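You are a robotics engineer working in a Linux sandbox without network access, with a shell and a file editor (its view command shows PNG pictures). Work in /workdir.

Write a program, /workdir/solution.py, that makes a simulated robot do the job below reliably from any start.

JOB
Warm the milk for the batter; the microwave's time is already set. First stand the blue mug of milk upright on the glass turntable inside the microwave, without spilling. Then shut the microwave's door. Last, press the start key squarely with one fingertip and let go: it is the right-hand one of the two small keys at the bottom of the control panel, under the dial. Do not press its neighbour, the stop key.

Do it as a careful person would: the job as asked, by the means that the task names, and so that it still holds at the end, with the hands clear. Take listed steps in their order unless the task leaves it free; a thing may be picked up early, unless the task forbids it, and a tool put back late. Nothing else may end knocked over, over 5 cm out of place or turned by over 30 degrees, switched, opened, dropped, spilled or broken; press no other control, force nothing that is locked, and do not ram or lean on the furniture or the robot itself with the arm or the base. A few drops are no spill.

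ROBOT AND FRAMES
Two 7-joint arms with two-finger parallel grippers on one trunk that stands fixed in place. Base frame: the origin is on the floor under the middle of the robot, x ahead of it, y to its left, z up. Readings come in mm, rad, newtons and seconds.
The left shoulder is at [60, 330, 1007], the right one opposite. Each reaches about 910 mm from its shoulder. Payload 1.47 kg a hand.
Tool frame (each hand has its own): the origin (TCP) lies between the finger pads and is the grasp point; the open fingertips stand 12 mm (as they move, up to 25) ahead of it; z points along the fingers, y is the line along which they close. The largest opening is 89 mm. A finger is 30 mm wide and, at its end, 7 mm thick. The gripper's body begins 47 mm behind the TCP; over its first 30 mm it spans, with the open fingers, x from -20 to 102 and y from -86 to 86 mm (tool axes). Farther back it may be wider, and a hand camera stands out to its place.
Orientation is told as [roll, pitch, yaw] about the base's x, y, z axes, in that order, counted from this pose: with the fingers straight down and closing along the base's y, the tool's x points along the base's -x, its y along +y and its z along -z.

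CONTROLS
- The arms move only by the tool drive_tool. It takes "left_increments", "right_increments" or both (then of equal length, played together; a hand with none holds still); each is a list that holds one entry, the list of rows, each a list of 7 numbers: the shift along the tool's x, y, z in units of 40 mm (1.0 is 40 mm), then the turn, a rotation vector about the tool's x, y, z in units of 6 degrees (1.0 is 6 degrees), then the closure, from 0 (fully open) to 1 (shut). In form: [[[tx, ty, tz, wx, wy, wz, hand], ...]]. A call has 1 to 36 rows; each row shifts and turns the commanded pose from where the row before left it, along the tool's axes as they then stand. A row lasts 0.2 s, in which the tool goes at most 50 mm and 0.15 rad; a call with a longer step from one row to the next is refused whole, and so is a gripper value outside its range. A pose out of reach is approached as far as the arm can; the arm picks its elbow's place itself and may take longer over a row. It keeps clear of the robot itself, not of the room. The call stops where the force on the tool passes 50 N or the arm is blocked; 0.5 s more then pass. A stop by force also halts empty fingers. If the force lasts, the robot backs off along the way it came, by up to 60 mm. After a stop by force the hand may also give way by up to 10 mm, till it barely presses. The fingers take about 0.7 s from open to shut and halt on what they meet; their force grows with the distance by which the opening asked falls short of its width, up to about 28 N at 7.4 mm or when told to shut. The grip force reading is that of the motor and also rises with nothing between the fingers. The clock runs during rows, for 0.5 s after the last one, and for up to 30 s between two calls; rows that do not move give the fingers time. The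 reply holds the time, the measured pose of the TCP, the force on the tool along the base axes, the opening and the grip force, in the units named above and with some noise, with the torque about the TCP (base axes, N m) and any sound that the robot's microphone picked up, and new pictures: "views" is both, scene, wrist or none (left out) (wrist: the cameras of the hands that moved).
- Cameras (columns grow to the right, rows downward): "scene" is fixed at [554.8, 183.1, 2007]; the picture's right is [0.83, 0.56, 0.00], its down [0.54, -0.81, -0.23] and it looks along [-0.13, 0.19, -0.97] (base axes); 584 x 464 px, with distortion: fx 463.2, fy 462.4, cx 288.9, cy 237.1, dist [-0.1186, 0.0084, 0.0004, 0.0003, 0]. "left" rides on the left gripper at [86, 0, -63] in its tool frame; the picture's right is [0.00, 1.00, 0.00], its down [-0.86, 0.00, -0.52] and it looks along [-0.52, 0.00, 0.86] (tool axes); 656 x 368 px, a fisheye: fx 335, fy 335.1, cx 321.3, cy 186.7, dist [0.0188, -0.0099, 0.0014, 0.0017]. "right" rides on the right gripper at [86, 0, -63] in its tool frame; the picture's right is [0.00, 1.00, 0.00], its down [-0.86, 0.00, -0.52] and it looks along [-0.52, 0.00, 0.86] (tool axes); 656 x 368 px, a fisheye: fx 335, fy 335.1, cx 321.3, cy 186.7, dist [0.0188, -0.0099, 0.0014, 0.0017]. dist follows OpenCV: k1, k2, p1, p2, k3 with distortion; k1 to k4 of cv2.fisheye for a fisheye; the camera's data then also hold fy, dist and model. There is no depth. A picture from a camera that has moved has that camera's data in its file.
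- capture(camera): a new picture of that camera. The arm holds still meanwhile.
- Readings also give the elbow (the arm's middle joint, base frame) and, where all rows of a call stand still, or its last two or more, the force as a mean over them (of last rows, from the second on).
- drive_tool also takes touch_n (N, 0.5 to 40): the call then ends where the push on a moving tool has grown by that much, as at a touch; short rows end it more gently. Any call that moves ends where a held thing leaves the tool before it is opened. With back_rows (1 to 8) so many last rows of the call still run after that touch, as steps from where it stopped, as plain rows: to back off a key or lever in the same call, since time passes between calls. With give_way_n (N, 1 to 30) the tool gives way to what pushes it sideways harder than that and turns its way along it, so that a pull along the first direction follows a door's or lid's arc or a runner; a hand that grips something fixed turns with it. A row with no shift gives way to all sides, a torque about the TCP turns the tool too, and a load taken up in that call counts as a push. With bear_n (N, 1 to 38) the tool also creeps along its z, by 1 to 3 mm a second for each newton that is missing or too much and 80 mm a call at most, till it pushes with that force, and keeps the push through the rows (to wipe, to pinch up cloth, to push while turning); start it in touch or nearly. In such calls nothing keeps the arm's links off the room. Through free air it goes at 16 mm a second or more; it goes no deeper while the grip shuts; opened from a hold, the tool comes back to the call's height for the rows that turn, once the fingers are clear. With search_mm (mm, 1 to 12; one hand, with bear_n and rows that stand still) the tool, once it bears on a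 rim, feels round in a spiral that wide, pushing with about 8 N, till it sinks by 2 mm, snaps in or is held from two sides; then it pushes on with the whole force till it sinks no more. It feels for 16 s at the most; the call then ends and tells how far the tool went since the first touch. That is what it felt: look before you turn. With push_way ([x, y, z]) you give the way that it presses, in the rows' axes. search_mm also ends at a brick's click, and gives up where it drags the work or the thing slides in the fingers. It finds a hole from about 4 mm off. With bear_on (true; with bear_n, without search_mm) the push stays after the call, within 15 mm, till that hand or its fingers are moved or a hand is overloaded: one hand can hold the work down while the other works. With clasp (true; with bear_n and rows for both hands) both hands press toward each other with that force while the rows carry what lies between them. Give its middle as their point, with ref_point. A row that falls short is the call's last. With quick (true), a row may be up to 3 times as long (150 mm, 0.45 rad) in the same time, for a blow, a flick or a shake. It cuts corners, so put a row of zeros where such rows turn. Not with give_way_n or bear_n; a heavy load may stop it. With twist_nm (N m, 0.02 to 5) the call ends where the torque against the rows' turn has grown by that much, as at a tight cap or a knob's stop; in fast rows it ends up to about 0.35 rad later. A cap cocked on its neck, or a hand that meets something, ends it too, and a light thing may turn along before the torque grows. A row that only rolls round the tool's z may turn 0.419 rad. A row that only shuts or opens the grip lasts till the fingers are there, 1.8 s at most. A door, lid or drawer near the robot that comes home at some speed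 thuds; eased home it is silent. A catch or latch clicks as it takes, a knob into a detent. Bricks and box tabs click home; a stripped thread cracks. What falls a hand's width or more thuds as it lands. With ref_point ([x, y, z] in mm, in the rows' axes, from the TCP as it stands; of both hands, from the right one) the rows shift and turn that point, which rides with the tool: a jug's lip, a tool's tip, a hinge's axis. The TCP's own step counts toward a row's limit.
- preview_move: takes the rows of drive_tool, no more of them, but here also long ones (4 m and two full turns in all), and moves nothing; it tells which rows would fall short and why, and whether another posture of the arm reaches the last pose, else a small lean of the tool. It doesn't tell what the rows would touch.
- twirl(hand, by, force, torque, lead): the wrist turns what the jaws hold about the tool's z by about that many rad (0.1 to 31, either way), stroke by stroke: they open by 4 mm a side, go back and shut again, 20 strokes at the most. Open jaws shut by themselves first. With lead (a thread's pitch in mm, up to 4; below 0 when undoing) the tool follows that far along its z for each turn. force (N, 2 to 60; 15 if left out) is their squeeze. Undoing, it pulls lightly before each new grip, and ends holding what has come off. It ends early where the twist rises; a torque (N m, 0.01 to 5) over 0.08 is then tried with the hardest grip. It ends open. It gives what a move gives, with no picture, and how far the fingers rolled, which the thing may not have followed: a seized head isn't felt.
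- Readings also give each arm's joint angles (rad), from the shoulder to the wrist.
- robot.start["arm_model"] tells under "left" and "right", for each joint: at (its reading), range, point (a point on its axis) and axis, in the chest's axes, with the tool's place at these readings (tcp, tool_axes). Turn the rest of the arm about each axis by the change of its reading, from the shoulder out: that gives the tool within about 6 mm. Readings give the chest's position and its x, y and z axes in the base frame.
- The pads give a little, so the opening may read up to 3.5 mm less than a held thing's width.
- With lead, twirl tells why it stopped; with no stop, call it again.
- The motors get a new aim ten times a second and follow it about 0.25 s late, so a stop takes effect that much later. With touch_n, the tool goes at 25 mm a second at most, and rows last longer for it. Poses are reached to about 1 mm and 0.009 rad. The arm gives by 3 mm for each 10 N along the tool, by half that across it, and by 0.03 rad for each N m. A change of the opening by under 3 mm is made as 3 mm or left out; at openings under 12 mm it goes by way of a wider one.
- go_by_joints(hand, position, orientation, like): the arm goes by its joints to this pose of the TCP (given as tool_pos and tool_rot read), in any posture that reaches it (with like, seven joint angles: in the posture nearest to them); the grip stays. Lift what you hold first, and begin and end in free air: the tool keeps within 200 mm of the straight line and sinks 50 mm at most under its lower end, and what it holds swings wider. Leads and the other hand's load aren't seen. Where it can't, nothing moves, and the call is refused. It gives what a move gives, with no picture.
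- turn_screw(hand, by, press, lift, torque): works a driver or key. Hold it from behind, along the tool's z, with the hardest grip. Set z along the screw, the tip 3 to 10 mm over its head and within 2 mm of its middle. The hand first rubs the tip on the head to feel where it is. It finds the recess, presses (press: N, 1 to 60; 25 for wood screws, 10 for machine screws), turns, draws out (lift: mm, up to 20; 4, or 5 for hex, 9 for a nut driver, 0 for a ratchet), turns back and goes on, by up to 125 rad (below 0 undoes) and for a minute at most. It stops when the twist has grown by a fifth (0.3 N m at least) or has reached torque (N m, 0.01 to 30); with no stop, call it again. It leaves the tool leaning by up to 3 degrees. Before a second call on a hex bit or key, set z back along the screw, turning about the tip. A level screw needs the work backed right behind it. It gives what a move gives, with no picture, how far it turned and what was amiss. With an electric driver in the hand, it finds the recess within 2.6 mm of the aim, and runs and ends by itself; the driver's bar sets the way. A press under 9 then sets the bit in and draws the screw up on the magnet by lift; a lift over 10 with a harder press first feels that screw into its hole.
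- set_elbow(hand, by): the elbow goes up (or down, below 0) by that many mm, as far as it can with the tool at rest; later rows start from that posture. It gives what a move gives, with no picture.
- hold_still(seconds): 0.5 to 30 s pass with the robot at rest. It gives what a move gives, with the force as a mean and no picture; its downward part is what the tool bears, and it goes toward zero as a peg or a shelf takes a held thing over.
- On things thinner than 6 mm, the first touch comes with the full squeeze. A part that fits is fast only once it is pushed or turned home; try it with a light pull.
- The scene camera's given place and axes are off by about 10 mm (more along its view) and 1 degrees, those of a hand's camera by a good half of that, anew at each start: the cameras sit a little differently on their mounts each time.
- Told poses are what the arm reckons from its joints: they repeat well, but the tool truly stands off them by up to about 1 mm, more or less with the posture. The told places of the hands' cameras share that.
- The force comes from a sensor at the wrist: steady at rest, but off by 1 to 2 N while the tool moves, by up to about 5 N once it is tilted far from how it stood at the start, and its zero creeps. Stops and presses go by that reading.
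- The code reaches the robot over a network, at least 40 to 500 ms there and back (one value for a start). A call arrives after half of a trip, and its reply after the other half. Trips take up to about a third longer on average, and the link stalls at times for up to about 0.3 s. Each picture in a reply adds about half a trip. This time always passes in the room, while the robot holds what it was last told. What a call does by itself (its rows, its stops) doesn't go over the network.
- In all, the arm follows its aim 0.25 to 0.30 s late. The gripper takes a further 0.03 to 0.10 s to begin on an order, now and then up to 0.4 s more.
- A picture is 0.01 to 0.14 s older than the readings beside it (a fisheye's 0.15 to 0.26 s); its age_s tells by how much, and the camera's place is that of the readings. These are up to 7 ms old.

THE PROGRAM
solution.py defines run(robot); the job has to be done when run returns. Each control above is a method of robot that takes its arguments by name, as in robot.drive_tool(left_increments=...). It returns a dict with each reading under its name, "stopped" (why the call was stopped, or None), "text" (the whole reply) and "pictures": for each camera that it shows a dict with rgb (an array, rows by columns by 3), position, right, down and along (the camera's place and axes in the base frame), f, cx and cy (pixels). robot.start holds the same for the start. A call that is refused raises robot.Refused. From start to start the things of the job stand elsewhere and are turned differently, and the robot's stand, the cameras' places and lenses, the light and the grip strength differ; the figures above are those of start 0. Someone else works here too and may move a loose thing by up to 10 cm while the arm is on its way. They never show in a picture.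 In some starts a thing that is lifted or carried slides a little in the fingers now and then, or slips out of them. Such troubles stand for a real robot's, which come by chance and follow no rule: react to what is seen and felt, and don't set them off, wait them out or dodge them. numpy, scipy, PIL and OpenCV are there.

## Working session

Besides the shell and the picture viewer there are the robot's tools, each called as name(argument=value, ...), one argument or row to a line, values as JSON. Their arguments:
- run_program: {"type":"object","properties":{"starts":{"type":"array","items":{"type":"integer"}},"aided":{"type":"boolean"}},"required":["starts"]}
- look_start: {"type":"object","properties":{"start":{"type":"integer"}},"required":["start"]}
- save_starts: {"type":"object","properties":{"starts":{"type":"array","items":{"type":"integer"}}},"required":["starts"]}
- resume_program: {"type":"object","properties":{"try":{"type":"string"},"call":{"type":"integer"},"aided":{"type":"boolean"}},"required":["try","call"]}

Start 0 reads:
t: 0.0
left_tool_pos: [280.6, 429.5, 1224.3]
left_tool_rot: [0.0, -0.001, 0.0]
left_contact_force: [0.0, 0.0, 0.0]
left_wrist_torque: [0.0, 0.0, 0.0]
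left_finger_gap: 88.8
left_finger_force: 0.2
left_joint angles: [-1.035, -0.67, 0.291, 1.815, 0.195, 1.969, 2.414]
left_elbow: [0.1, 200.1, 1268.1]
right_tool_pos: [317.6, 43.0, 1171.5]
right_tool_rot: [0.002, -0.002, 0.0]
right_contact_force: [0.0, 0.0, 0.0]
right_wrist_torque: [0.0, 0.0, 0.0]
right_finger_gap: 88.8
right_finger_force: 0.1
right_joint angles: [0.888, -0.023, 0.077, 1.477, 0.002, 1.686, -2.176]
right_elbow: [85.9, -292.2, 1300.9]
chest position: [0.2, 0.1, 1006.9]
chest axes: [[1.0, 0.0001, 0.0], [-0.0001, 1.0, 0.0], [0.0, 0.0, 1.0]]
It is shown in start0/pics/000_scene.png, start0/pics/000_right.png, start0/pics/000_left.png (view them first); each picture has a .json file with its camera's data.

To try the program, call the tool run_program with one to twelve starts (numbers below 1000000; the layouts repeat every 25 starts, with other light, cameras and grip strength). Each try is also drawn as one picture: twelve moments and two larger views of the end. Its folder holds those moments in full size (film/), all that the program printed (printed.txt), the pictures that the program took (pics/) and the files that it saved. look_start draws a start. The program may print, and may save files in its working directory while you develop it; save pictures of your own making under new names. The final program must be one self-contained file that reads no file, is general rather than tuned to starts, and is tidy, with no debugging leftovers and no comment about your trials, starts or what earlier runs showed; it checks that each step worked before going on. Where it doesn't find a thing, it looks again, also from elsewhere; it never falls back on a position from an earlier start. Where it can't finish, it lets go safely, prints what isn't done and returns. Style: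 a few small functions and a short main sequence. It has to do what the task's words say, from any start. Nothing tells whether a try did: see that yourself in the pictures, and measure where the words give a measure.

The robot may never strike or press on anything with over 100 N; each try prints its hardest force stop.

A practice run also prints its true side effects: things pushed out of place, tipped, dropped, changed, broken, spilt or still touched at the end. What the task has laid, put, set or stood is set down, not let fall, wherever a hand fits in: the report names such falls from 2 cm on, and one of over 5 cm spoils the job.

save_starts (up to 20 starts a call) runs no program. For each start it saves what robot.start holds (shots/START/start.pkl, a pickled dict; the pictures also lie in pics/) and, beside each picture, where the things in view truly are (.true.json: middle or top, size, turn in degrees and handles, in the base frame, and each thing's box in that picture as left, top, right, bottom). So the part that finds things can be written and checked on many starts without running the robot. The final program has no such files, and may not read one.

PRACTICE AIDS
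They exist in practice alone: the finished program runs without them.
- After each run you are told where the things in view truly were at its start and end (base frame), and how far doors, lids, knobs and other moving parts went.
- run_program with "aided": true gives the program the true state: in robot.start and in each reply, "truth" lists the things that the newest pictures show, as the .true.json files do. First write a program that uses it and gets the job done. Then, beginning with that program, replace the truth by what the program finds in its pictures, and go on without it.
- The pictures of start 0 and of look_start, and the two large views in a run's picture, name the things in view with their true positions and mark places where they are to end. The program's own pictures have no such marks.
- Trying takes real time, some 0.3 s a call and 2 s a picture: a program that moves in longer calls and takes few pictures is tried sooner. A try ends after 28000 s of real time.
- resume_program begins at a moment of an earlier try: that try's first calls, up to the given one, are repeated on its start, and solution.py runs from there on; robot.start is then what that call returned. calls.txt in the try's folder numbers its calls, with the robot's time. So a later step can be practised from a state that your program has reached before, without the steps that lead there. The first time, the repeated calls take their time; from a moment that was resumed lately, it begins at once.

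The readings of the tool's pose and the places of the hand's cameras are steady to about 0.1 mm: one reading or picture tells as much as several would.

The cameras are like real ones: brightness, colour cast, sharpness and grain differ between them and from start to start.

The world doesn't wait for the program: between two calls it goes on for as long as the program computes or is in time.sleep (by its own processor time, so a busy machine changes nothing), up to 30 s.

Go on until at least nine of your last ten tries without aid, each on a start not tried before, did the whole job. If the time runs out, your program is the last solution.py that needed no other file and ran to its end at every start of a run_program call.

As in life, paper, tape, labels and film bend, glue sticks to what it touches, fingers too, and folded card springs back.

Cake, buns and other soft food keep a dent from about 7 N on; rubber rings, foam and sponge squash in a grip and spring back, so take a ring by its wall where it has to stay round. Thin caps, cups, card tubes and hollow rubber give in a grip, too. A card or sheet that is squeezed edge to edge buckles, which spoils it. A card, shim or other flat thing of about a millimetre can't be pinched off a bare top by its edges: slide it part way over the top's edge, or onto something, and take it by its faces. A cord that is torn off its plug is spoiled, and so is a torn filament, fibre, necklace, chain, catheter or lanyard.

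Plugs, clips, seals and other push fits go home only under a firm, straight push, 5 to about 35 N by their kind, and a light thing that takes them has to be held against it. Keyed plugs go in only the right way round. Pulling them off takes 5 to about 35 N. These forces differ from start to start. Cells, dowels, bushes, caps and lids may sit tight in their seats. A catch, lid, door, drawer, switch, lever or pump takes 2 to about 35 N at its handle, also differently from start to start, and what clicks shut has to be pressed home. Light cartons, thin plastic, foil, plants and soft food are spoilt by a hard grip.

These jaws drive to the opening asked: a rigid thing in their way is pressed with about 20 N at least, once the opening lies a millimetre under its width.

```bash
cd /workdir; ls -laR . | head -50; cat start0/pics/*.json; python3 -c "import cv2,scipy,numpy;print(cv2.__version__,scipy.__version__,numpy.__version__)"; nproc; free -g
```

```text
.:
total 16
drwxr-xr-x  4 agent agent 4096 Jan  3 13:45 .
drwxr-xr-x 22 root  root  4096 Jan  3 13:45 ..
drwxr-xr-x  2 agent agent 4096 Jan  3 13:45 pics
drwxr-xr-x  3 agent agent 4096 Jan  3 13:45 start0

./pics:
total 8
drwxr-xr-x 2 agent agent 4096 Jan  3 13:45 .
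drwxr-xr-x 4 agent agent 4096 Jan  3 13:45 ..

./start0:
total 12
drwxr-xr-x 3 agent agent 4096 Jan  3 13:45 .
drwxr-xr-x 4 agent agent 4096 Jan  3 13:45 ..
drwxr-xr-x 2 agent agent 4096 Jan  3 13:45 pics

./start0/pics:
total 1024
drwxr-xr-x 2 agent agent   4096 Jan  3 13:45 .
drwxr-xr-x 3 agent agent   4096 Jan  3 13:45 ..
-rw-r--r-- 1 agent agent    266 Jan  1  1970 000_left.json
-rw-r--r-- 1 agent agent 324240 Jan  1  1970 000_left.png
-rw-r--r-- 1 agent agent    266 Jan  1  1970 000_right.json
-rw-r--r-- 1 agent agent 294191 Jan  1  1970 000_right.png
-rw-r--r-- 1 agent agent    271 Jan  1  1970 000_scene.json
-rw-r--r-- 1 agent agent 402216 Jan  1  1970 000_scene.png
{"position": [193.1, 429.5, 1287.0], "right": [-0.0003, 1.0, 0.001], "down": [0.8552, -0.0002, 0.5184], "along": [0.5184, 0.001, -0.8552], "f": 335.0, "cx": 321.3, "cy": 186.7, "fy": 335.1, "dist": [0.0188, -0.0099, 0.0014, 0.0017], "model": "fisheye", "age_s": 0.2}{"position": [231.7, 42.6, 1233.9], "right": [-0.0009, 1.0, 0.0013], "down": [0.855, 0.0002, 0.5186], "along": [0.5186, 0.0015, -0.855], "f": 335.0, "cx": 321.3, "cy": 186.7, "fy": 335.1, "dist": [0.0188, -0.0099, 0.0014, 0.0017], "model": "fisheye", "age_s": 0.228}{"position": [554.8, 183.1, 2007.0], "right": [0.8292, 0.5589, 0.0], "down": [0.5436, -0.8065, -0.2326], "along": [-0.13, 0.1928, -0.9726], "f": 463.2, "cx": 288.9, "cy": 237.1, "fy": 462.4, "dist": [-0.1186, 0.0084, 0.0004, 0.0003, 0], "model": "radial", "age_s": 0.093}4.12.0 1.16.1 2.3.5
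2
               total        used        free      shared  buff/cache   available
Mem:               3           0           3           0           0           3
Swap:              0           0           0
```

View /workdir/start0/pics/000_scene.png

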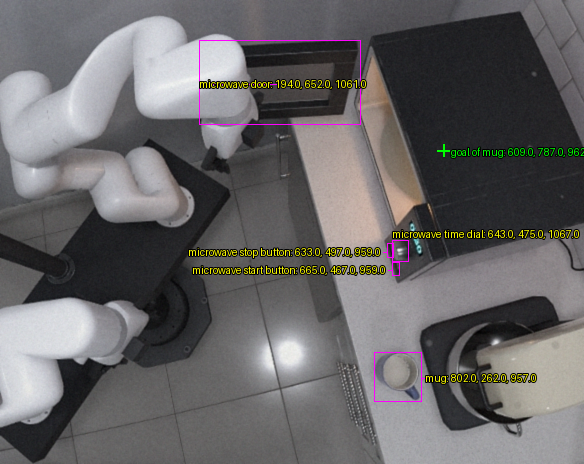

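View /workdir/start0/pics/000_right.png

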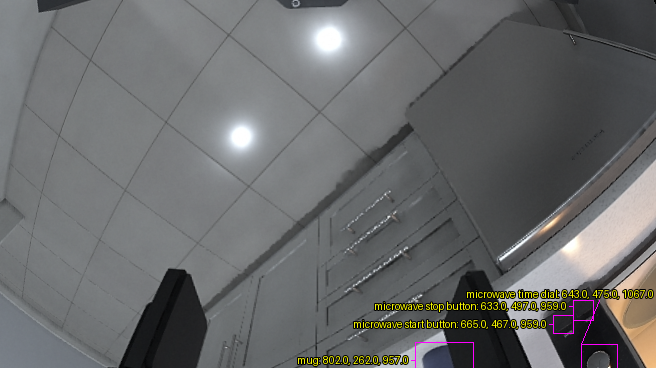

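View /workdir/start0/pics/000_left.png

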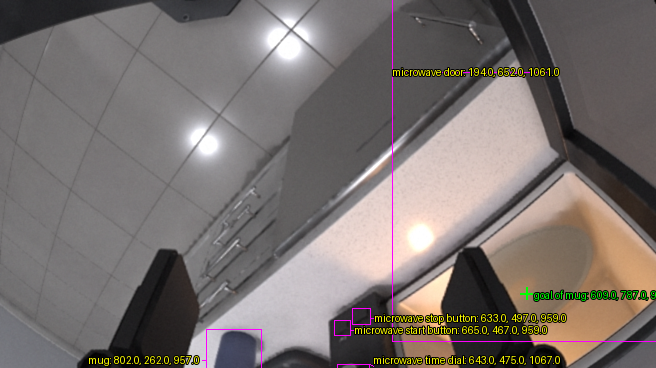

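save_starts(
  starts=[0,1,2,3,4,5,6,7,8,9,10,11,12,13,14,15,16,17,18,19],
)

```text
shots/0: start.pkl, pics/000_scene.true.json, pics/000_right.true.json, pics/000_left.true.json
shots/1: start.pkl, pics/000_scene.true.json, pics/000_right.true.json, pics/000_left.true.json
shots/2: start.pkl, pics/000_scene.true.json, pics/000_right.true.json, pics/000_left.true.json
shots/3: start.pkl, pics/000_scene.true.json, pics/000_right.true.json, pics/000_left.true.json
shots/4: start.pkl, pics/000_scene.true.json, pics/000_right.true.json, pics/000_left.true.json
shots/5: start.pkl, pics/000_scene.true.json, pics/000_right.true.json, pics/000_left.true.json
shots/6: start.pkl, pics/000_scene.true.json, pics/000_right.true.json, pics/000_left.true.json
shots/7: start.pkl, pics/000_scene.true.json, pics/000_right.true.json, pics/000_left.true.json
shots/8: start.pkl, pics/000_scene.true.json, pics/000_right.true.json, pics/000_left.true.json
shots/9: start.pkl, pics/000_scene.true.json, pics/000_right.true.json, pics/000_left.true.json
shots/10: start.pkl, pics/000_scene.true.json, pics/000_right.true.json, pics/000_left.true.json
shots/11: start.pkl, pics/000_scene.true.json, pics/000_right.true.json, pics/000_left.true.json
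shots/12: start.pkl, pics/000_scene.true.json, pics/000_right.true.json, pics/000_left.true.json
shots/13: start.pkl, pics/000_scene.true.json, pics/000_right.true.json, pics/000_left.true.json
shots/14: start.pkl, pics/000_scene.true.json, pics/000_right.true.json, pics/000_left.true.json
shots/15: start.pkl, pics/000_scene.true.json, pics/000_right.true.json, pics/000_left.true.json
shots/16: start.pkl, pics/000_scene.true.json, pics/000_right.true.json, pics/000_left.true.json
shots/17: start.pkl, pics/000_scene.true.json, pics/000_right.true.json, pics/000_left.true.json
shots/18: start.pkl, pics/000_scene.true.json, pics/000_right.true.json, pics/000_left.true.json
shots/19: start.pkl, pics/000_scene.true.json, pics/000_right.true.json, pics/000_left.true.json
```

look_start(
  start=1,
)

```text
t: 0.0
left_tool_pos: [315.7, -56.5, 1170.5]
left_tool_rot: [0.0, 0.0, 0.0]
left_contact_force: [0.0, 0.0, 0.0]
left_wrist_torque: [0.0, 0.0, 0.0]
left_finger_gap: 88.9
left_finger_force: 0.1
left_joint angles: [1.002, 0.014, -0.016, 1.436, 0.0, 1.693, -2.155]
left_elbow: [91.1, 283.0, 1299.2]
right_tool_pos: [68.5, -730.8, 1235.5]
right_tool_rot: [-0.002, 0.0, 0.0]
right_contact_force: [0.0, 0.0, 0.0]
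right_wrist_torque: [0.0, 0.0, 0.0]
right_finger_gap: 88.9
right_finger_force: 0.1
right_joint angles: [-1.461, -0.105, -0.08, 1.365, -0.009, 1.88, 1.599]
right_elbow: [58.0, -352.1, 1304.1]
chest position: [-0.0, -0.1, 1007.0]
chest axes: [[1.0, 0.0003, 0.0], [-0.0003, 1.0, 0.0], [0.0, 0.0, 1.0]]
pictures: runs/002_start1/pics/000_scene.png, runs/002_start1/pics/000_right.png, runs/002_start1/pics/000_left.png
```

```bash
cd /workdir; ls -R shots/0 runs; cat shots/0/pics/000_scene.true.json; echo; python3 -c "
import pickle
d=pickle.load(open('shots/0/start.pkl','rb'))
for k,v in d.items():
    if k=='pictures':
        for c,p in v.items(): print(c,{a:(b if a!='rgb' else b.shape) for a,b in p.items()})
    else: print(k,':',v)
"
```

```text
runs:
002_start1

runs/002_start1:
pics

runs/002_start1/pics:
000_left.json
000_left.png
000_right.json
000_right.png
000_scene.json
000_scene.png

shots/0:
pics
start.pkl

shots/0/pics:
000_left.json
000_left.png
000_left.true.json
000_right.json
000_right.png
000_right.true.json
000_scene.json
000_scene.png
000_scene.true.json
{"time_s": 0.0, "things": [{"name": "mug", "centre": [802.0, 262.0, 957.0], "size": [116.0, 78.0, 95.0], "yaw": -21.0, "tilt": 0, "foot_top_z": [910.0, 1005.0], "handles": [[852.0, 243.0, 965.0]], "box": [374, 352, 421, 401]}, {"name": "microwave plate", "top": [609.0, 787.0, 962.0], "size": [218.0, 218.0], "yaw": -43.0}, {"name": "microwave door", "centre": [194.0, 652.0, 1061.0], "handles": [[35.0, 596.0, 1061.0]], "moves": "turns", "axis": [0.0, 0.0, -1.0], "pivot": [334.0, 776.0, 1055.0], "now": 100.0, "shut_open": [0.0, 100.0], "box": [199, 40, 360, 124]}, {"name": "microwave start button", "centre": [665.0, 467.0, 959.0], "handles": [[664.0, 466.0, 959.0]], "moves": "slides", "axis": [0.68, 0.74, 0.0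], "now": -0.0, "shut_open": [0.0, 2.0], "box": [392, 262, 399, 275]}, {"name": "microwave stop button", "centre": [633.0, 497.0, 959.0], "handles": [[632.0, 496.0, 959.0]], "moves": "slides", "axis": [0.68, 0.74, 0.0], "now": -0.0, "shut_open": [0.0, 2.0], "box": [387, 243, 393, 257]}, {"name": "microwave time dial", "centre": [643.0, 475.0, 1067.0], "handles": [[642.0, 474.0, 1067.0]], "moves": "turns", "axis": [0.68, 0.74, 0.0], "pivot": [651.0, 484.0, 1067.0], "now": 30.0, "shut_open": [0.0, 330.0], "box": [392, 240, 408, 261]}]}
stopped : None
text : t: 0.0
left_tool_pos: [280.6, 429.5, 1224.3]
left_tool_rot: [0.0, -0.001, 0.0]
left_contact_force: [0.0, 0.0, 0.0]
left_wrist_torque: [0.0, 0.0, 0.0]
left_finger_gap: 88.8
left_finger_force: 0.2
left_joint angles: [-1.035, -0.67, 0.291, 1.815, 0.195, 1.969, 2.414]
left_elbow: [0.1, 200.1, 1268.1]
right_tool_pos: [317.6, 43.0, 1171.5]
right_tool_rot: [0.002, -0.002, 0.0]
right_contact_force: [0.0, 0.0, 0.0]
right_wrist_torque: [0.0, 0.0, 0.0]
right_finger_gap: 88.8
right_finger_force: 0.1
right_joint angles: [0.888, -0.023, 0.077, 1.477, 0.002, 1.686, -2.176]
right_elbow: [85.9, -292.2, 1300.9]
chest position: [0.2, 0.1, 1006.9]
chest axes: [[1.0, 0.0001, 0.0], [-0.0001, 1.0, 0.0], [0.0, 0.0, 1.0]]
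t : 0.0
left_tool_pos : [280.6, 429.5, 1224.3]
left_tool_rot : [0.0, -0.001, 0.0]
left_contact_force : [0.0, 0.0, 0.0]
left_wrist_torque : [0.0, 0.0, 0.0]
left_finger_gap : 88.8
left_finger_force : 0.2
left_joint angles : [-1.035, -0.67, 0.291, 1.815, 0.195, 1.969, 2.414]
left_elbow : [0.1, 200.1, 1268.1]
right_tool_pos : [317.6, 43.0, 1171.5]
right_tool_rot : [0.002, -0.002, 0.0]
right_contact_force : [0.0, 0.0, 0.0]
right_wrist_torque : [0.0, 0.0, 0.0]
right_finger_gap : 88.8
right_finger_force : 0.1
right_joint angles : [0.888, -0.023, 0.077, 1.477, 0.002, 1.686, -2.176]
right_elbow : [85.9, -292.2, 1300.9]
chest position : [0.2, 0.1, 1006.9]
chest axes : [[1.0, 0.0001, 0.0], [-0.0001, 1.0, 0.0], [0.0, 0.0, 1.0]]
scene {'position': array([ 554.8,  183.1, 2007. ]), 'right': array([0.8292, 0.5589, 0.    ]), 'down': array([ 0.5436, -0.8065, -0.2326]), 'along': array([-0.13  ,  0.1928, -0.9726]), 'f': 463.2, 'cx': 288.9, 'cy': 237.1, 'fy': 462.4, 'dist': array([-0.1186,  0.0084,  0.0004,  0.0003,  0.    ]), 'model': 'radial', 'age_s': 0.093, 'rgb': (464, 584, 3)}
right {'position': array([ 231.7,   42.6, 1233.9]), 'right': array([-9.0e-04,  1.0e+00,  1.3e-03]), 'down': array([8.550e-01, 2.000e-04, 5.186e-01]), 'along': array([ 0.5186,  0.0015, -0.855 ]), 'f': 335.0, 'cx': 321.3, 'cy': 186.7, 'fy': 335.1, 'dist': array([ 0.0188, -0.0099,  0.0014,  0.0017]), 'model': 'fisheye', 'age_s': 0.228, 'rgb': (368, 656, 3)}
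left {'position': array([ 193.1,  429.5, 1287. ]), 'right': array([-3.e-04,  1.e+00,  1.e-03]), 'down': array([ 8.552e-01, -2.000e-04,  5.184e-01]), 'along': array([ 0.5184,  0.001 , -0.8552]), 'f': 335.0, 'cx': 321.3, 'cy': 186.7, 'fy': 335.1, 'dist': array([ 0.0188, -0.0099,  0.0014,  0.0017]), 'model': 'fisheye', 'age_s': 0.2, 'rgb': (368, 656, 3)}
arm_model : {'left': {'at': [-1.03428, -0.67108, 0.29077, 1.81549, 0.19478, 1.96838, 2.41362], 'range': [[-3.05433, 3.05433], [-2.02458, 2.05949], [-3.05433, 3.05433], [-0.05236, 3.15905], [-3.05433, 3.05433], [-1.65806, 3.10669], [-3.05433, 3.05433]], 'point': [[60.0, 330.0, 0.0], [60.0, 330.0, 0.0], [-33.1, 173.4, 229.5], [0.0, 199.6, 260.7], [223.6, 378.7, 463.8], [223.6, 378.7, 463.8], [280.4, 429.3, 366.9]], 'axis': [[0.0, 0.0, -1.0], [-0.8595, 0.5111, 0.0], [0.3178, 0.5344, -0.7832], [-0.7087, 0.6826, 0.1783], [-0.6881, -0.613, -0.3883], [-0.6651, 0.7467, -0.0001], [-0.0009, -0.0007, 1.0]], 'slides': [False, False, False, False, False, False, False], 'tcp': [280.5, 429.4, 217.1], 'tool_axes': [[-1.0, 0.0003, -0.0009], [0.0003, 1.0, 0.0007], [0.0009, 0.0007, -1.0]]}, 'right': {'at': [0.88785, -0.02286, 0.07732, 1.47672, 0.00122, 1.68599, -2.1766], 'range': [[-3.05433, 3.05433], [-2.02458, 2.05949], [-3.05433, 3.05433], [-0.05236, 3.15905], [-3.05433, 3.05433], [-1.65806, 3.10669], [-3.05433, 3.05433]], 'point': [[60.0, -330.0, 0.0], [60.0, -330.0, 0.0], [55.8, -335.2, 292.9], [85.6, -292.1, 294.1], [274.0, -19.7, 411.0], [274.0, -19.7, 411.0], [317.4, 42.8, 314.2]], 'axis': [[0.0, 0.0, 1.0], [-0.7757, 0.6311, 0.0], [-0.0145, -0.0178, 0.9997], [-0.8221, 0.5694, -0.0018], [0.5653, 0.8166, 0.1166], [-0.8222, 0.5693, -0.0005], [0.0014, 0.0011, -1.0]], 'slides': [False, False, False, False, False, False, False], 'tcp': [317.6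, 43.0, 164.4], 'tool_axes': [[-1.0, -0.0003, -0.0014], [-0.0003, 1.0, 0.0011], [0.0014, 0.0011, -1.0]]}}
```

save_starts(
  starts=[20,21,22,23,24],
)

```text
shots/20: start.pkl, pics/000_scene.true.json, pics/000_right.true.json, pics/000_left.true.json
shots/21: start.pkl, pics/000_scene.true.json, pics/000_right.true.json, pics/000_left.true.json
shots/22: start.pkl, pics/000_scene.true.json, pics/000_right.true.json, pics/000_left.true.json
shots/23: start.pkl, pics/000_scene.true.json, pics/000_right.true.json, pics/000_left.true.json
shots/24: start.pkl, pics/000_scene.true.json, pics/000_right.true.json, pics/000_left.true.json
```

View /workdir/runs/002_start1/pics/000_scene.png

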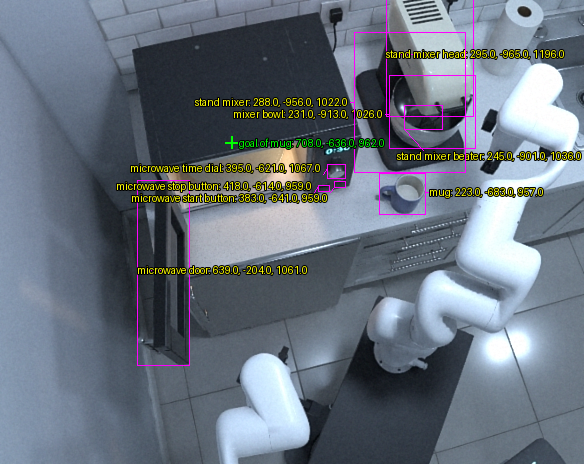

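```bash
cd /workdir; mkdir -p dev; cat > dev/montage.py <<'E'
import pickle,numpy as np,cv2,json
for k in range(0,25,9):
    ims=[]
    for s in range(k,k+9):
        if s<25:
            d=pickle.load(open(f'shots/{s}/start.pkl','rb'))
            im=np.ascontiguousarray(d['pictures']['scene']['rgb'][...,::-1])
            im=cv2.resize(im,(584,464))
            cv2.putText(im,str(s),(5,25),0,0.9,(0,255,255),2)
        else: im=np.zeros((464,584,3),np.uint8)
        ims.append(im)
    cv2.imwrite(f'dev/m{k}.png',np.vstack([np.hstack(ims[i:i+3]) for i in (0,3,6)]))
for s in range(25):
    d=pickle.load(open(f'shots/{s}/start.pkl','rb'))
    T={}
    for c in ('scene','left','right'):
        for t in json.load(open(f'shots/{s}/pics/000_{c}.true.json'))['things']: T[t['name']]=t
    print(s,'L',d['left_tool_pos'],'R',d['right_tool_pos'],'cam',d['pictures']['scene']['position'],d['pictures']['scene']['rgb'].shape,d['pictures']['left']['rgb'].shape)
    for n,t in T.items():
        if n in('mug','microwave plate','microwave door','microwave start button'): print('    ',n,{k:v for k,v in t.items() if k not in('name','box','moves','shut_open','tilt')})
    print('    ',[n for n in T if 'micro' not in n])
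E
python3 dev/montage.py
```

```text
0 L [280.6, 429.5, 1224.3] R [317.6, 43.0, 1171.5] cam [ 554.8  183.1 2007. ] (464, 584, 3) (368, 656, 3)
     mug {'centre': [802.0, 262.0, 957.0], 'size': [116.0, 78.0, 95.0], 'yaw': -21.0, 'foot_top_z': [910.0, 1005.0], 'handles': [[852.0, 243.0, 965.0]]}
     microwave plate {'top': [609.0, 787.0, 962.0], 'size': [218.0, 218.0], 'yaw': -43.0}
     microwave door {'centre': [194.0, 652.0, 1061.0], 'handles': [[35.0, 596.0, 1061.0]], 'axis': [0.0, 0.0, -1.0], 'pivot': [334.0, 776.0, 1055.0], 'now': 100.0}
     microwave start button {'centre': [665.0, 467.0, 959.0], 'handles': [[664.0, 466.0, 959.0]], 'axis': [0.68, 0.74, 0.0], 'now': -0.0}
     ['mug']
1 L [315.7, -56.5, 1170.5] R [68.5, -730.8, 1235.5] cam [ 243.2    7.5 2295.2] (464, 584, 3) (368, 656, 3)
     mug {'centre': [223.0, -683.0, 957.0], 'size': [116.0, 78.0, 95.0], 'yaw': 20.0, 'foot_top_z': [910.0, 1005.0], 'handles': [[273.0, -665.0, 965.0]]}
     microwave plate {'top': [708.0, -636.0, 962.0], 'size': [218.0, 218.0], 'yaw': -142.0}
     microwave door {'centre': [639.0, -204.0, 1061.0], 'handles': [[609.0, -39.0, 1061.0]], 'axis': [0.0, 0.0, -1.0], 'pivot': [740.0, -362.0, 1055.0], 'now': 100.0}
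     microwave start button {'centre': [383.0, -641.0, 959.0], 'handles': [[382.0, -640.0, 959.0]], 'axis': [0.62, -0.78, 0.0], 'now': -0.0}
     ['mug', 'stand mixer beater', 'mixer bowl', 'stand mixer head', 'stand mixer speed dial', 'stand mixer']
2 L [310.2, 238.8, 1275.1] R [384.9, -71.9, 1194.8] cam [ 521.1    2.2 1996. ] (464, 584, 3) (368, 656, 3)
     mug {'centre': [638.0, 106.0, 957.0], 'size': [116.0, 78.0, 95.0], 'yaw': -170.0, 'foot_top_z': [910.0, 1005.0], 'handles': [[585.0, 97.0, 965.0]]}
     microwave plate {'top': [869.0, 304.0, 962.0], 'size': [218.0, 218.0], 'yaw': -83.0}
     microwave door {'centre': [465.0, 471.0, 1061.0], 'handles': [[308.0, 532.0, 1061.0]], 'axis': [0.0, 0.0, -1.0], 'pivot': [653.0, 475.0, 1055.0], 'now': 100.0}
     microwave start button {'centre': [704.0, 24.0, 959.0], 'handles': [[703.0, 24.0, 959.0]], 'axis': [0.99, 0.12, 0.0], 'now': -0.0}
     ['mug']
3 L [368.1, 134.5, 1192.3] R [275.2, -529.9, 1262.4] cam [ 547.4 -285.5 2163.5] (464, 584, 3) (368, 656, 3)
     mug {'centre': [726.0, -357.0, 957.0], 'size': [116.0, 78.0, 95.0], 'yaw': -72.0, 'foot_top_z': [910.0, 1005.0], 'handles': [[743.0, -408.0, 965.0]]}
     microwave plate {'top': [951.0, 144.0, 962.0], 'size': [218.0, 218.0], 'yaw': -86.0}
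     microwave door {'centre': [557.0, 332.0, 1061.0], 'handles': [[403.0, 401.0, 1061.0]], 'axis': [0.0, 0.0, -1.0], 'pivot': [744.0, 326.0, 1055.0], 'now': 100.0}
     microwave start button {'centre': [772.0, -126.0, 959.0], 'handles': [[770.0, -126.0, 959.0]], 'axis': [1.0, 0.07, 0.0], 'now': -0.0}
     ['mug']
4 L [265.2, 288.0, 1277.8] R [391.5, 13.9, 1171.2] cam [-398.6  538.8 1479. ] (464, 584, 3) (368, 656, 3)
     mug {'centre': [366.0, 65.0, 957.0], 'size': [116.0, 78.0, 95.0], 'yaw': -42.0, 'foot_top_z': [910.0, 1005.0], 'handles': [[405.0, 29.0, 965.0]]}
     microwave plate {'top': [647.0, 192.0, 962.0], 'size': [218.0, 218.0], 'yaw': -91.0}
     microwave door {'centre': [270.0, 413.0, 1061.0], 'handles': [[122.0, 494.0, 1061.0]], 'axis': [0.0, 0.0, -1.0], 'pivot': [456.0, 391.0, 1055.0], 'now': 100.0}
     microwave start button {'centre': [446.0, -62.0, 959.0], 'handles': [[444.0, -62.0, 959.0]], 'axis': [1.0, -0.02, 0.0], 'now': -0.0}
     ['mug', 'stand mixer beater', 'mixer bowl', 'stand mixer head']
5 L [314.7, -59.3, 1217.0] R [258.0, -294.2, 1265.7] cam [ 365.1 -447.9 2067.1] (464, 584, 3) (368, 656, 3)
     mug {'centre': [259.0, -761.0, 957.0], 'size': [116.0, 78.0, 95.0], 'yaw': 66.0, 'foot_top_z': [910.0, 1005.0], 'handles': [[280.0, -712.0, 965.0]]}
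     microwave plate {'top': [818.0, -545.0, 962.0], 'size': [218.0, 218.0], 'yaw': -134.0}
     microwave door {'centre': [690.0, -127.0, 1061.0], 'handles': [[638.0, 33.0, 1061.0]], 'axis': [0.0, 0.0, -1.0], 'pivot': [812.0, -269.0, 1055.0], 'now': 100.0}
     microwave start button {'centre': [497.0, -595.0, 959.0], 'handles': [[496.0, -594.0, 959.0]], 'axis': [0.72, -0.69, 0.0], 'now': -0.0}
     ['mug']
6 L [319.4, -25.1, 1171.1] R [66.1, -623.5, 1256.7] cam [ 129.7 -570.5 1999.3] (464, 584, 3) (368, 656, 3)
     mug {'centre': [219.0, -792.0, 957.0], 'size': [116.0, 78.0, 95.0], 'yaw': -138.0, 'foot_top_z': [910.0, 1005.0], 'handles': [[179.0, -828.0, 965.0]]}
     microwave plate {'top': [784.0, -607.0, 962.0], 'size': [218.0, 218.0], 'yaw': -138.0}
     microwave door {'centre': [687.0, -180.0, 1061.0], 'handles': [[646.0, -17.0, 1061.0]], 'axis': [0.0, 0.0, -1.0], 'pivot': [798.0, -331.0, 1055.0], 'now': 100.0}
     microwave start button {'centre': [461.0, -634.0, 959.0], 'handles': [[459.0, -633.0, 959.0]], 'axis': [0.67, -0.74, 0.0], 'now': -0.0}
     ['mug', 'stand mixer beater']
7 L [355.5, 164.4, 1224.9] R [377.6, -574.0, 1198.5] cam [ 437.2 -299.1 2116.4] (464, 584, 3) (368, 656, 3)
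     mug {'centre': [701.0, -237.0, 957.0], 'size': [116.0, 78.0, 95.0], 'yaw': 167.0, 'foot_top_z': [910.0, 1005.0], 'handles': [[649.0, -225.0, 965.0]]}
     microwave plate {'top': [956.0, 196.0, 962.0], 'size': [218.0, 218.0], 'yaw': -87.0}
     microwave door {'centre': [563.0, 388.0, 1061.0], 'handles': [[410.0, 458.0, 1061.0]], 'axis': [0.0, 0.0, -1.0], 'pivot': [750.0, 380.0, 1055.0], 'now': 100.0}
     microwave start button {'centre': [775.0, -73.0, 959.0], 'handles': [[773.0, -73.0, 959.0]], 'axis': [1.0, 0.06, 0.0], 'now': -0.0}
     ['mug']
8 L [320.9, -13.6, 1196.8] R [241.1, -308.7, 1281.4] cam [ 516.8 -239.1 2037.7] (464, 584, 3) (368, 656, 3)
     mug {'centre': [428.0, -541.0, 957.0], 'size': [116.0, 78.0, 95.0], 'yaw': 48.0, 'foot_top_z': [910.0, 1005.0], 'handles': [[463.0, -502.0, 965.0]]}
     microwave plate {'top': [769.0, -631.0, 962.0], 'size': [218.0, 218.0], 'yaw': -138.0}
     microwave door {'centre': [672.0, -205.0, 1061.0], 'handles': [[631.0, -42.0, 1061.0]], 'axis': [0.0, 0.0, -1.0], 'pivot': [783.0, -356.0, 1055.0], 'now': 100.0}
     microwave start button {'centre': [445.0, -658.0, 959.0], 'handles': [[444.0, -657.0, 959.0]], 'axis': [0.67, -0.74, 0.0], 'now': -0.0}
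     ['mug']
9 L [363.2, 145.9, 1205.6] R [305.9, -94.8, 1263.3] cam [ 438.  -258.  2011.8] (464, 584, 3) (368, 656, 3)
     mug {'centre': [678.0, -393.0, 957.0], 'size': [116.0, 78.0, 95.0], 'yaw': -14.0, 'foot_top_z': [910.0, 1005.0], 'handles': [[730.0, -405.0, 965.0]]}
     microwave plate {'top': [929.0, 151.0, 962.0], 'size': [218.0, 218.0], 'yaw': -89.0}
     microwave door {'centre': [543.0, 357.0, 1061.0], 'handles': [[393.0, 433.0, 1061.0]], 'axis': [0.0, 0.0, -1.0], 'pivot': [730.0, 342.0, 1055.0], 'now': 100.0}
     microwave start button {'centre': [738.0, -111.0, 959.0], 'handles': [[736.0, -111.0, 959.0]], 'axis': [1.0, 0.02, 0.0], 'now': -0.0}
     ['mug']
10 L [286.7, 266.5, 1219.5] R [390.7, -22.6, 1170.7] cam [ 388.2  457.9 2003.6] (464, 584, 3) (368, 656, 3)
     mug {'centre': [488.0, 177.0, 957.0], 'size': [116.0, 78.0, 95.0], 'yaw': -173.0, 'foot_top_z': [910.0, 1005.0], 'handles': [[435.0, 171.0, 965.0]]}
     microwave plate {'top': [749.0, 305.0, 962.0], 'size': [218.0, 218.0], 'yaw': -84.0}
     microwave door {'centre': [349.0, 480.0, 1061.0], 'handles': [[193.0, 543.0, 1061.0]], 'axis': [0.0, 0.0, -1.0], 'pivot': [536.0, 480.0, 1055.0], 'now': 100.0}
     microwave start button {'centre': [579.0, 28.0, 959.0], 'handles': [[578.0, 28.0, 959.0]], 'axis': [0.99, 0.1, 0.0], 'now': -0.0}
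     ['mug', 'stand mixer beater', 'mixer bowl']
11 L [333.2, 206.5, 1206.3] R [381.7, -86.7, 1228.7] cam [ 624.3  346.3 2006.6] (464, 584, 3) (368, 656, 3)
     mug {'centre': [565.0, -11.0, 957.0], 'size': [116.0, 78.0, 95.0], 'yaw': 91.0, 'foot_top_z': [910.0, 1005.0], 'handles': [[564.0, 42.0, 965.0]]}
     microwave plate {'top': [817.0, 148.0, 962.0], 'size': [218.0, 218.0], 'yaw': -93.0}
     microwave door {'centre': [447.0, 381.0, 1061.0], 'handles': [[302.0, 467.0, 1061.0]], 'axis': [0.0, 0.0, -1.0], 'pivot': [632.0, 353.0, 1055.0], 'now': 100.0}
     microwave start button {'centre': [607.0, -100.0, 959.0], 'handles': [[606.0, -100.0, 959.0]], 'axis': [1.0, -0.05, 0.0], 'now': -0.0}
     ['mug']
12 L [318.7, 33.1, 1170.9] R [310.5, -238.5, 1277.0] cam [ 745.1  115.3 1984.2] (464, 584, 3) (368, 656, 3)
     mug {'centre': [506.0, -306.0, 957.0], 'size': [116.0, 78.0, 95.0], 'yaw': 54.0, 'foot_top_z': [910.0, 1005.0], 'handles': [[538.0, -262.0, 965.0]]}
     microwave plate {'top': [898.0, -272.0, 962.0], 'size': [218.0, 218.0], 'yaw': -128.0}
     microwave door {'centre': [732.0, 133.0, 1061.0], 'handles': [[664.0, 287.0, 1061.0]], 'axis': [0.0, 0.0, -1.0], 'pivot': [866.0, 2.0, 1055.0], 'now': 100.0}
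     microwave start button {'centre': [584.0, -352.0, 959.0], 'handles': [[582.0, -351.0, 959.0]], 'axis': [0.78, -0.62, 0.0], 'now': -0.0}
     ['mug']
13 L [291.2, 133.9, 1284.5] R [283.4, -520.8, 1246.6] cam [ 524.2 -421.3 2099. ] (464, 584, 3) (368, 656, 3)
     mug {'centre': [676.0, -133.0, 957.0], 'size': [116.0, 78.0, 95.0], 'yaw': 6.0, 'foot_top_z': [910.0, 1005.0], 'handles': [[729.0, -127.0, 965.0]]}
     microwave plate {'top': [947.0, 136.0, 962.0], 'size': [218.0, 218.0], 'yaw': -87.0}
     microwave door {'centre': [555.0, 330.0, 1061.0], 'handles': [[402.0, 401.0, 1061.0]], 'axis': [0.0, 0.0, -1.0], 'pivot': [742.0, 321.0, 1055.0], 'now': 100.0}
     microwave start button {'centre': [764.0, -132.0, 959.0], 'handles': [[762.0, -132.0, 959.0]], 'axis': [1.0, 0.05, 0.0], 'now': -0.0}
     ['mug']
14 L [391.3, -6.0, 1171.7] R [296.3, -405.3, 1236.1] cam [-266.8 -485.7 1570.6] (464, 584, 3) (368, 656, 3)
     mug {'centre': [408.0, -545.0, 957.0], 'size': [116.0, 78.0, 95.0], 'yaw': 116.0, 'foot_top_z': [910.0, 1005.0], 'handles': [[384.0, -497.0, 965.0]]}
     microwave plate {'top': [714.0, -636.0, 962.0], 'size': [218.0, 218.0], 'yaw': -141.0}
     microwave door {'centre': [637.0, -206.0, 1061.0], 'handles': [[603.0, -41.0, 1061.0]], 'axis': [0.0, 0.0, -1.0], 'pivot': [741.0, -362.0, 1055.0], 'now': 100.0}
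     microwave start button {'centre': [389.0, -648.0, 959.0], 'handles': [[388.0, -647.0, 959.0]], 'axis': [0.64, -0.77, 0.0], 'now': -0.0}
     ['mug']
15 L [313.7, -60.2, 1206.1] R [374.7, -525.4, 1213.1] cam [ 533.1 -181.1 2022.7] (464, 584, 3) (368, 656, 3)
     mug {'centre': [372.0, -508.0, 957.0], 'size': [116.0, 78.0, 95.0], 'yaw': 17.0, 'foot_top_z': [910.0, 1005.0], 'handles': [[423.0, -492.0, 965.0]]}
     microwave plate {'top': [761.0, -523.0, 962.0], 'size': [218.0, 218.0], 'yaw': -135.0}
     microwave door {'centre': [640.0, -103.0, 1061.0], 'handles': [[590.0, 58.0, 1061.0]], 'axis': [0.0, 0.0, -1.0], 'pivot': [760.0, -247.0, 1055.0], 'now': 100.0}
     microwave start button {'centre': [439.0, -568.0, 959.0], 'handles': [[438.0, -567.0, 959.0]], 'axis': [0.71, -0.7, 0.0], 'now': -0.0}
     ['mug', 'stand mixer beater', 'stand mixer head', 'mixer bowl']
16 L [318.2, -37.9, 1170.8] R [68.3, -730.5, 1201.5] cam [ 137.8 -513.5 2017.9] (464, 584, 3) (368, 656, 3)
     mug {'centre': [200.0, -753.0, 957.0], 'size': [116.0, 78.0, 95.0], 'yaw': 48.0, 'foot_top_z': [910.0, 1005.0], 'handles': [[236.0, -714.0, 965.0]]}
     microwave plate {'top': [687.0, -701.0, 962.0], 'size': [218.0, 218.0], 'yaw': -141.0}
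     microwave door {'centre': [615.0, -270.0, 1061.0], 'handles': [[584.0, -104.0, 1061.0]], 'axis': [0.0, 0.0, -1.0], 'pivot': [718.0, -427.0, 1055.0], 'now': 100.0}
     microwave start button {'centre': [362.0, -709.0, 959.0], 'handles': [[361.0, -708.0, 959.0]], 'axis': [0.63, -0.78, 0.0], 'now': -0.0}
     ['mug', 'stand mixer beater', 'mixer bowl', 'stand mixer head']
17 L [365.0, 396.9, 1259.5] R [390.2, -35.4, 1200.0] cam [ 327.8  460.  1992.6] (464, 584, 3) (368, 656, 3)
     mug {'centre': [417.0, 90.0, 957.0], 'size': [116.0, 78.0, 95.0], 'yaw': 63.0, 'foot_top_z': [910.0, 1005.0], 'handles': [[442.0, 138.0, 965.0]]}
     microwave plate {'top': [672.0, 254.0, 962.0], 'size': [218.0, 218.0], 'yaw': -87.0}
     microwave door {'centre': [282.0, 450.0, 1061.0], 'handles': [[129.0, 522.0, 1061.0]], 'axis': [0.0, 0.0, -1.0], 'pivot': [469.0, 441.0, 1055.0], 'now': 100.0}
     microwave start button {'centre': [488.0, -13.0, 959.0], 'handles': [[486.0, -13.0, 959.0]], 'axis': [1.0, 0.05, 0.0], 'now': -0.0}
     ['mug', 'stand mixer beater', 'mixer bowl', 'stand mixer head']
18 L [393.8, 244.5, 1206.6] R [377.8, -573.9, 1191.5] cam [ 466.  -325.6 2118.7] (464, 584, 3) (368, 656, 3)
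     mug {'centre': [725.0, -248.0, 957.0], 'size': [116.0, 78.0, 95.0], 'yaw': -159.0, 'foot_top_z': [910.0, 1005.0], 'handles': [[675.0, -267.0, 965.0]]}
     microwave plate {'top': [940.0, 212.0, 962.0], 'size': [218.0, 218.0], 'yaw': -84.0}
     microwave door {'centre': [538.0, 382.0, 1061.0], 'handles': [[381.0, 444.0, 1061.0]], 'axis': [0.0, 0.0, -1.0], 'pivot': [725.0, 385.0, 1055.0], 'now': 100.0}
     microwave start button {'centre': [773.0, -66.0, 959.0], 'handles': [[771.0, -66.0, 959.0]], 'axis': [0.99, 0.11, 0.0], 'now': -0.0}
     ['mug']
19 L [298.4, 253.6, 1207.8] R [381.5, -88.7, 1171.2] cam [ 172.5 -978.  2266.9] (464, 584, 3) (368, 656, 3)
     mug {'centre': [487.0, 69.0, 957.0], 'size': [116.0, 78.0, 95.0], 'yaw': 148.0, 'foot_top_z': [910.0, 1005.0], 'handles': [[442.0, 98.0, 965.0]]}
     microwave plate {'top': [775.0, 174.0, 962.0], 'size': [218.0, 218.0], 'yaw': -94.0}
     microwave door {'centre': [410.0, 415.0, 1061.0], 'handles': [[267.0, 505.0, 1061.0]], 'axis': [0.0, 0.0, -1.0], 'pivot': [595.0, 383.0, 1055.0], 'now': 100.0}
     microwave start button {'centre': [560.0, -69.0, 959.0], 'handles': [[559.0, -69.0, 959.0]], 'axis': [1.0, -0.07, 0.0], 'now': -0.0}
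     ['mug', 'stand mixer beater', 'mixer bowl', 'stand mixer head']
20 L [320.3, -9.3, 1238.2] R [242.5, -307.6, 1297.4] cam [ 535.4 -220.6 2032.5] (464, 584, 3) (368, 656, 3)
     mug {'centre': [408.0, -610.0, 957.0], 'size': [116.0, 78.0, 95.0], 'yaw': 47.0, 'foot_top_z': [910.0, 1005.0], 'handles': [[444.0, -571.0, 965.0]]}
     microwave plate {'top': [790.0, -621.0, 962.0], 'size': [218.0, 218.0], 'yaw': -138.0}
     microwave door {'centre': [693.0, -196.0, 1061.0], 'handles': [[651.0, -32.0, 1061.0]], 'axis': [0.0, 0.0, -1.0], 'pivot': [804.0, -346.0, 1055.0], 'now': 100.0}
     microwave start button {'centre': [467.0, -649.0, 959.0], 'handles': [[466.0, -648.0, 959.0]], 'axis': [0.67, -0.74, 0.0], 'now': -0.0}
     ['mug']
21 L [334.1, 204.1, 1240.5] R [390.3, -556.3, 1170.9] cam [ 545.5 -342.5 2126.2] (464, 584, 3) (368, 656, 3)
     mug {'centre': [736.0, -160.0, 957.0], 'size': [116.0, 78.0, 95.0], 'yaw': 174.0, 'foot_top_z': [910.0, 1005.0], 'handles': [[683.0, -155.0, 965.0]]}
     microwave plate {'top': [966.0, 244.0, 962.0], 'size': [218.0, 218.0], 'yaw': -84.0}
     microwave door {'centre': [564.0, 415.0, 1061.0], 'handles': [[408.0, 478.0, 1061.0]], 'axis': [0.0, 0.0, -1.0], 'pivot': [751.0, 417.0, 1055.0], 'now': 100.0}
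     microwave start button {'centre': [798.0, -34.0, 959.0], 'handles': [[797.0, -34.0, 959.0]], 'axis': [0.99, 0.11, 0.0], 'now': -0.0}
     ['mug']
22 L [304.2, 246.9, 1294.9] R [320.6, -16.8, 1213.6] cam [ 214.8  312.6 2008.7] (464, 584, 3) (368, 656, 3)
     mug {'centre': [392.0, 1.0, 957.0], 'size': [116.0, 78.0, 95.0], 'yaw': -62.0, 'foot_top_z': [910.0, 1005.0], 'handles': [[417.0, -46.0, 965.0]]}
     microwave plate {'top': [643.0, 189.0, 962.0], 'size': [218.0, 218.0], 'yaw': -92.0}
     microwave door {'centre': [270.0, 416.0, 1061.0], 'handles': [[124.0, 500.0, 1061.0]], 'axis': [0.0, 0.0, -1.0], 'pivot': [456.0, 391.0, 1055.0], 'now': 100.0}
     microwave start button {'centre': [438.0, -62.0, 959.0], 'handles': [[436.0, -62.0, 959.0]], 'axis': [1.0, -0.04, 0.0], 'now': -0.0}
     ['mug', 'stand mixer beater', 'mixer bowl', 'stand mixer head']
23 L [289.9, 136.7, 1290.8] R [306.7, -91.4, 1271.7] cam [ 503.8  -71.  2058.2] (464, 584, 3) (368, 656, 3)
     mug {'centre': [648.0, -394.0, 957.0], 'size': [116.0, 78.0, 95.0], 'yaw': -5.0, 'foot_top_z': [910.0, 1005.0], 'handles': [[702.0, -398.0, 965.0]]}
     microwave plate {'top': [906.0, 152.0, 962.0], 'size': [218.0, 218.0], 'yaw': -90.0}
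     microwave door {'centre': [525.0, 367.0, 1061.0], 'handles': [[376.0, 446.0, 1061.0]], 'axis': [0.0, 0.0, -1.0], 'pivot': [711.0, 348.0, 1055.0], 'now': 100.0}
     microwave start button {'centre': [709.0, -105.0, 959.0], 'handles': [[707.0, -105.0, 959.0]], 'axis': [1.0, 0.0, 0.0], 'now': -0.0}
     ['mug']
24 L [267.5, 176.9, 1270.4] R [374.6, -112.3, 1235.6] cam [ 278.7 -750.6 1592.8] (464, 584, 3) (368, 656, 3)
     mug {'centre': [444.0, -344.0, 957.0], 'size': [116.0, 78.0, 95.0], 'yaw': 6.0, 'foot_top_z': [910.0, 1005.0], 'handles': [[497.0, -339.0, 965.0]]}
     microwave plate {'top': [696.0, 214.0, 962.0], 'size': [218.0, 218.0], 'yaw': -89.0}
     microwave door {'centre': [311.0, 421.0, 1061.0], 'handles': [[161.0, 497.0, 1061.0]], 'axis': [0.0, 0.0, -1.0], 'pivot': [498.0, 406.0, 1055.0], 'now': 100.0}
     microwave start button {'centre': [504.0, -48.0, 959.0], 'handles': [[502.0, -48.0, 959.0]], 'axis': [1.0, 0.02, 0.0], 'now': -0.0}
     ['mug', 'stand mixer beater', 'mixer bowl', 'stand mixer head']
```

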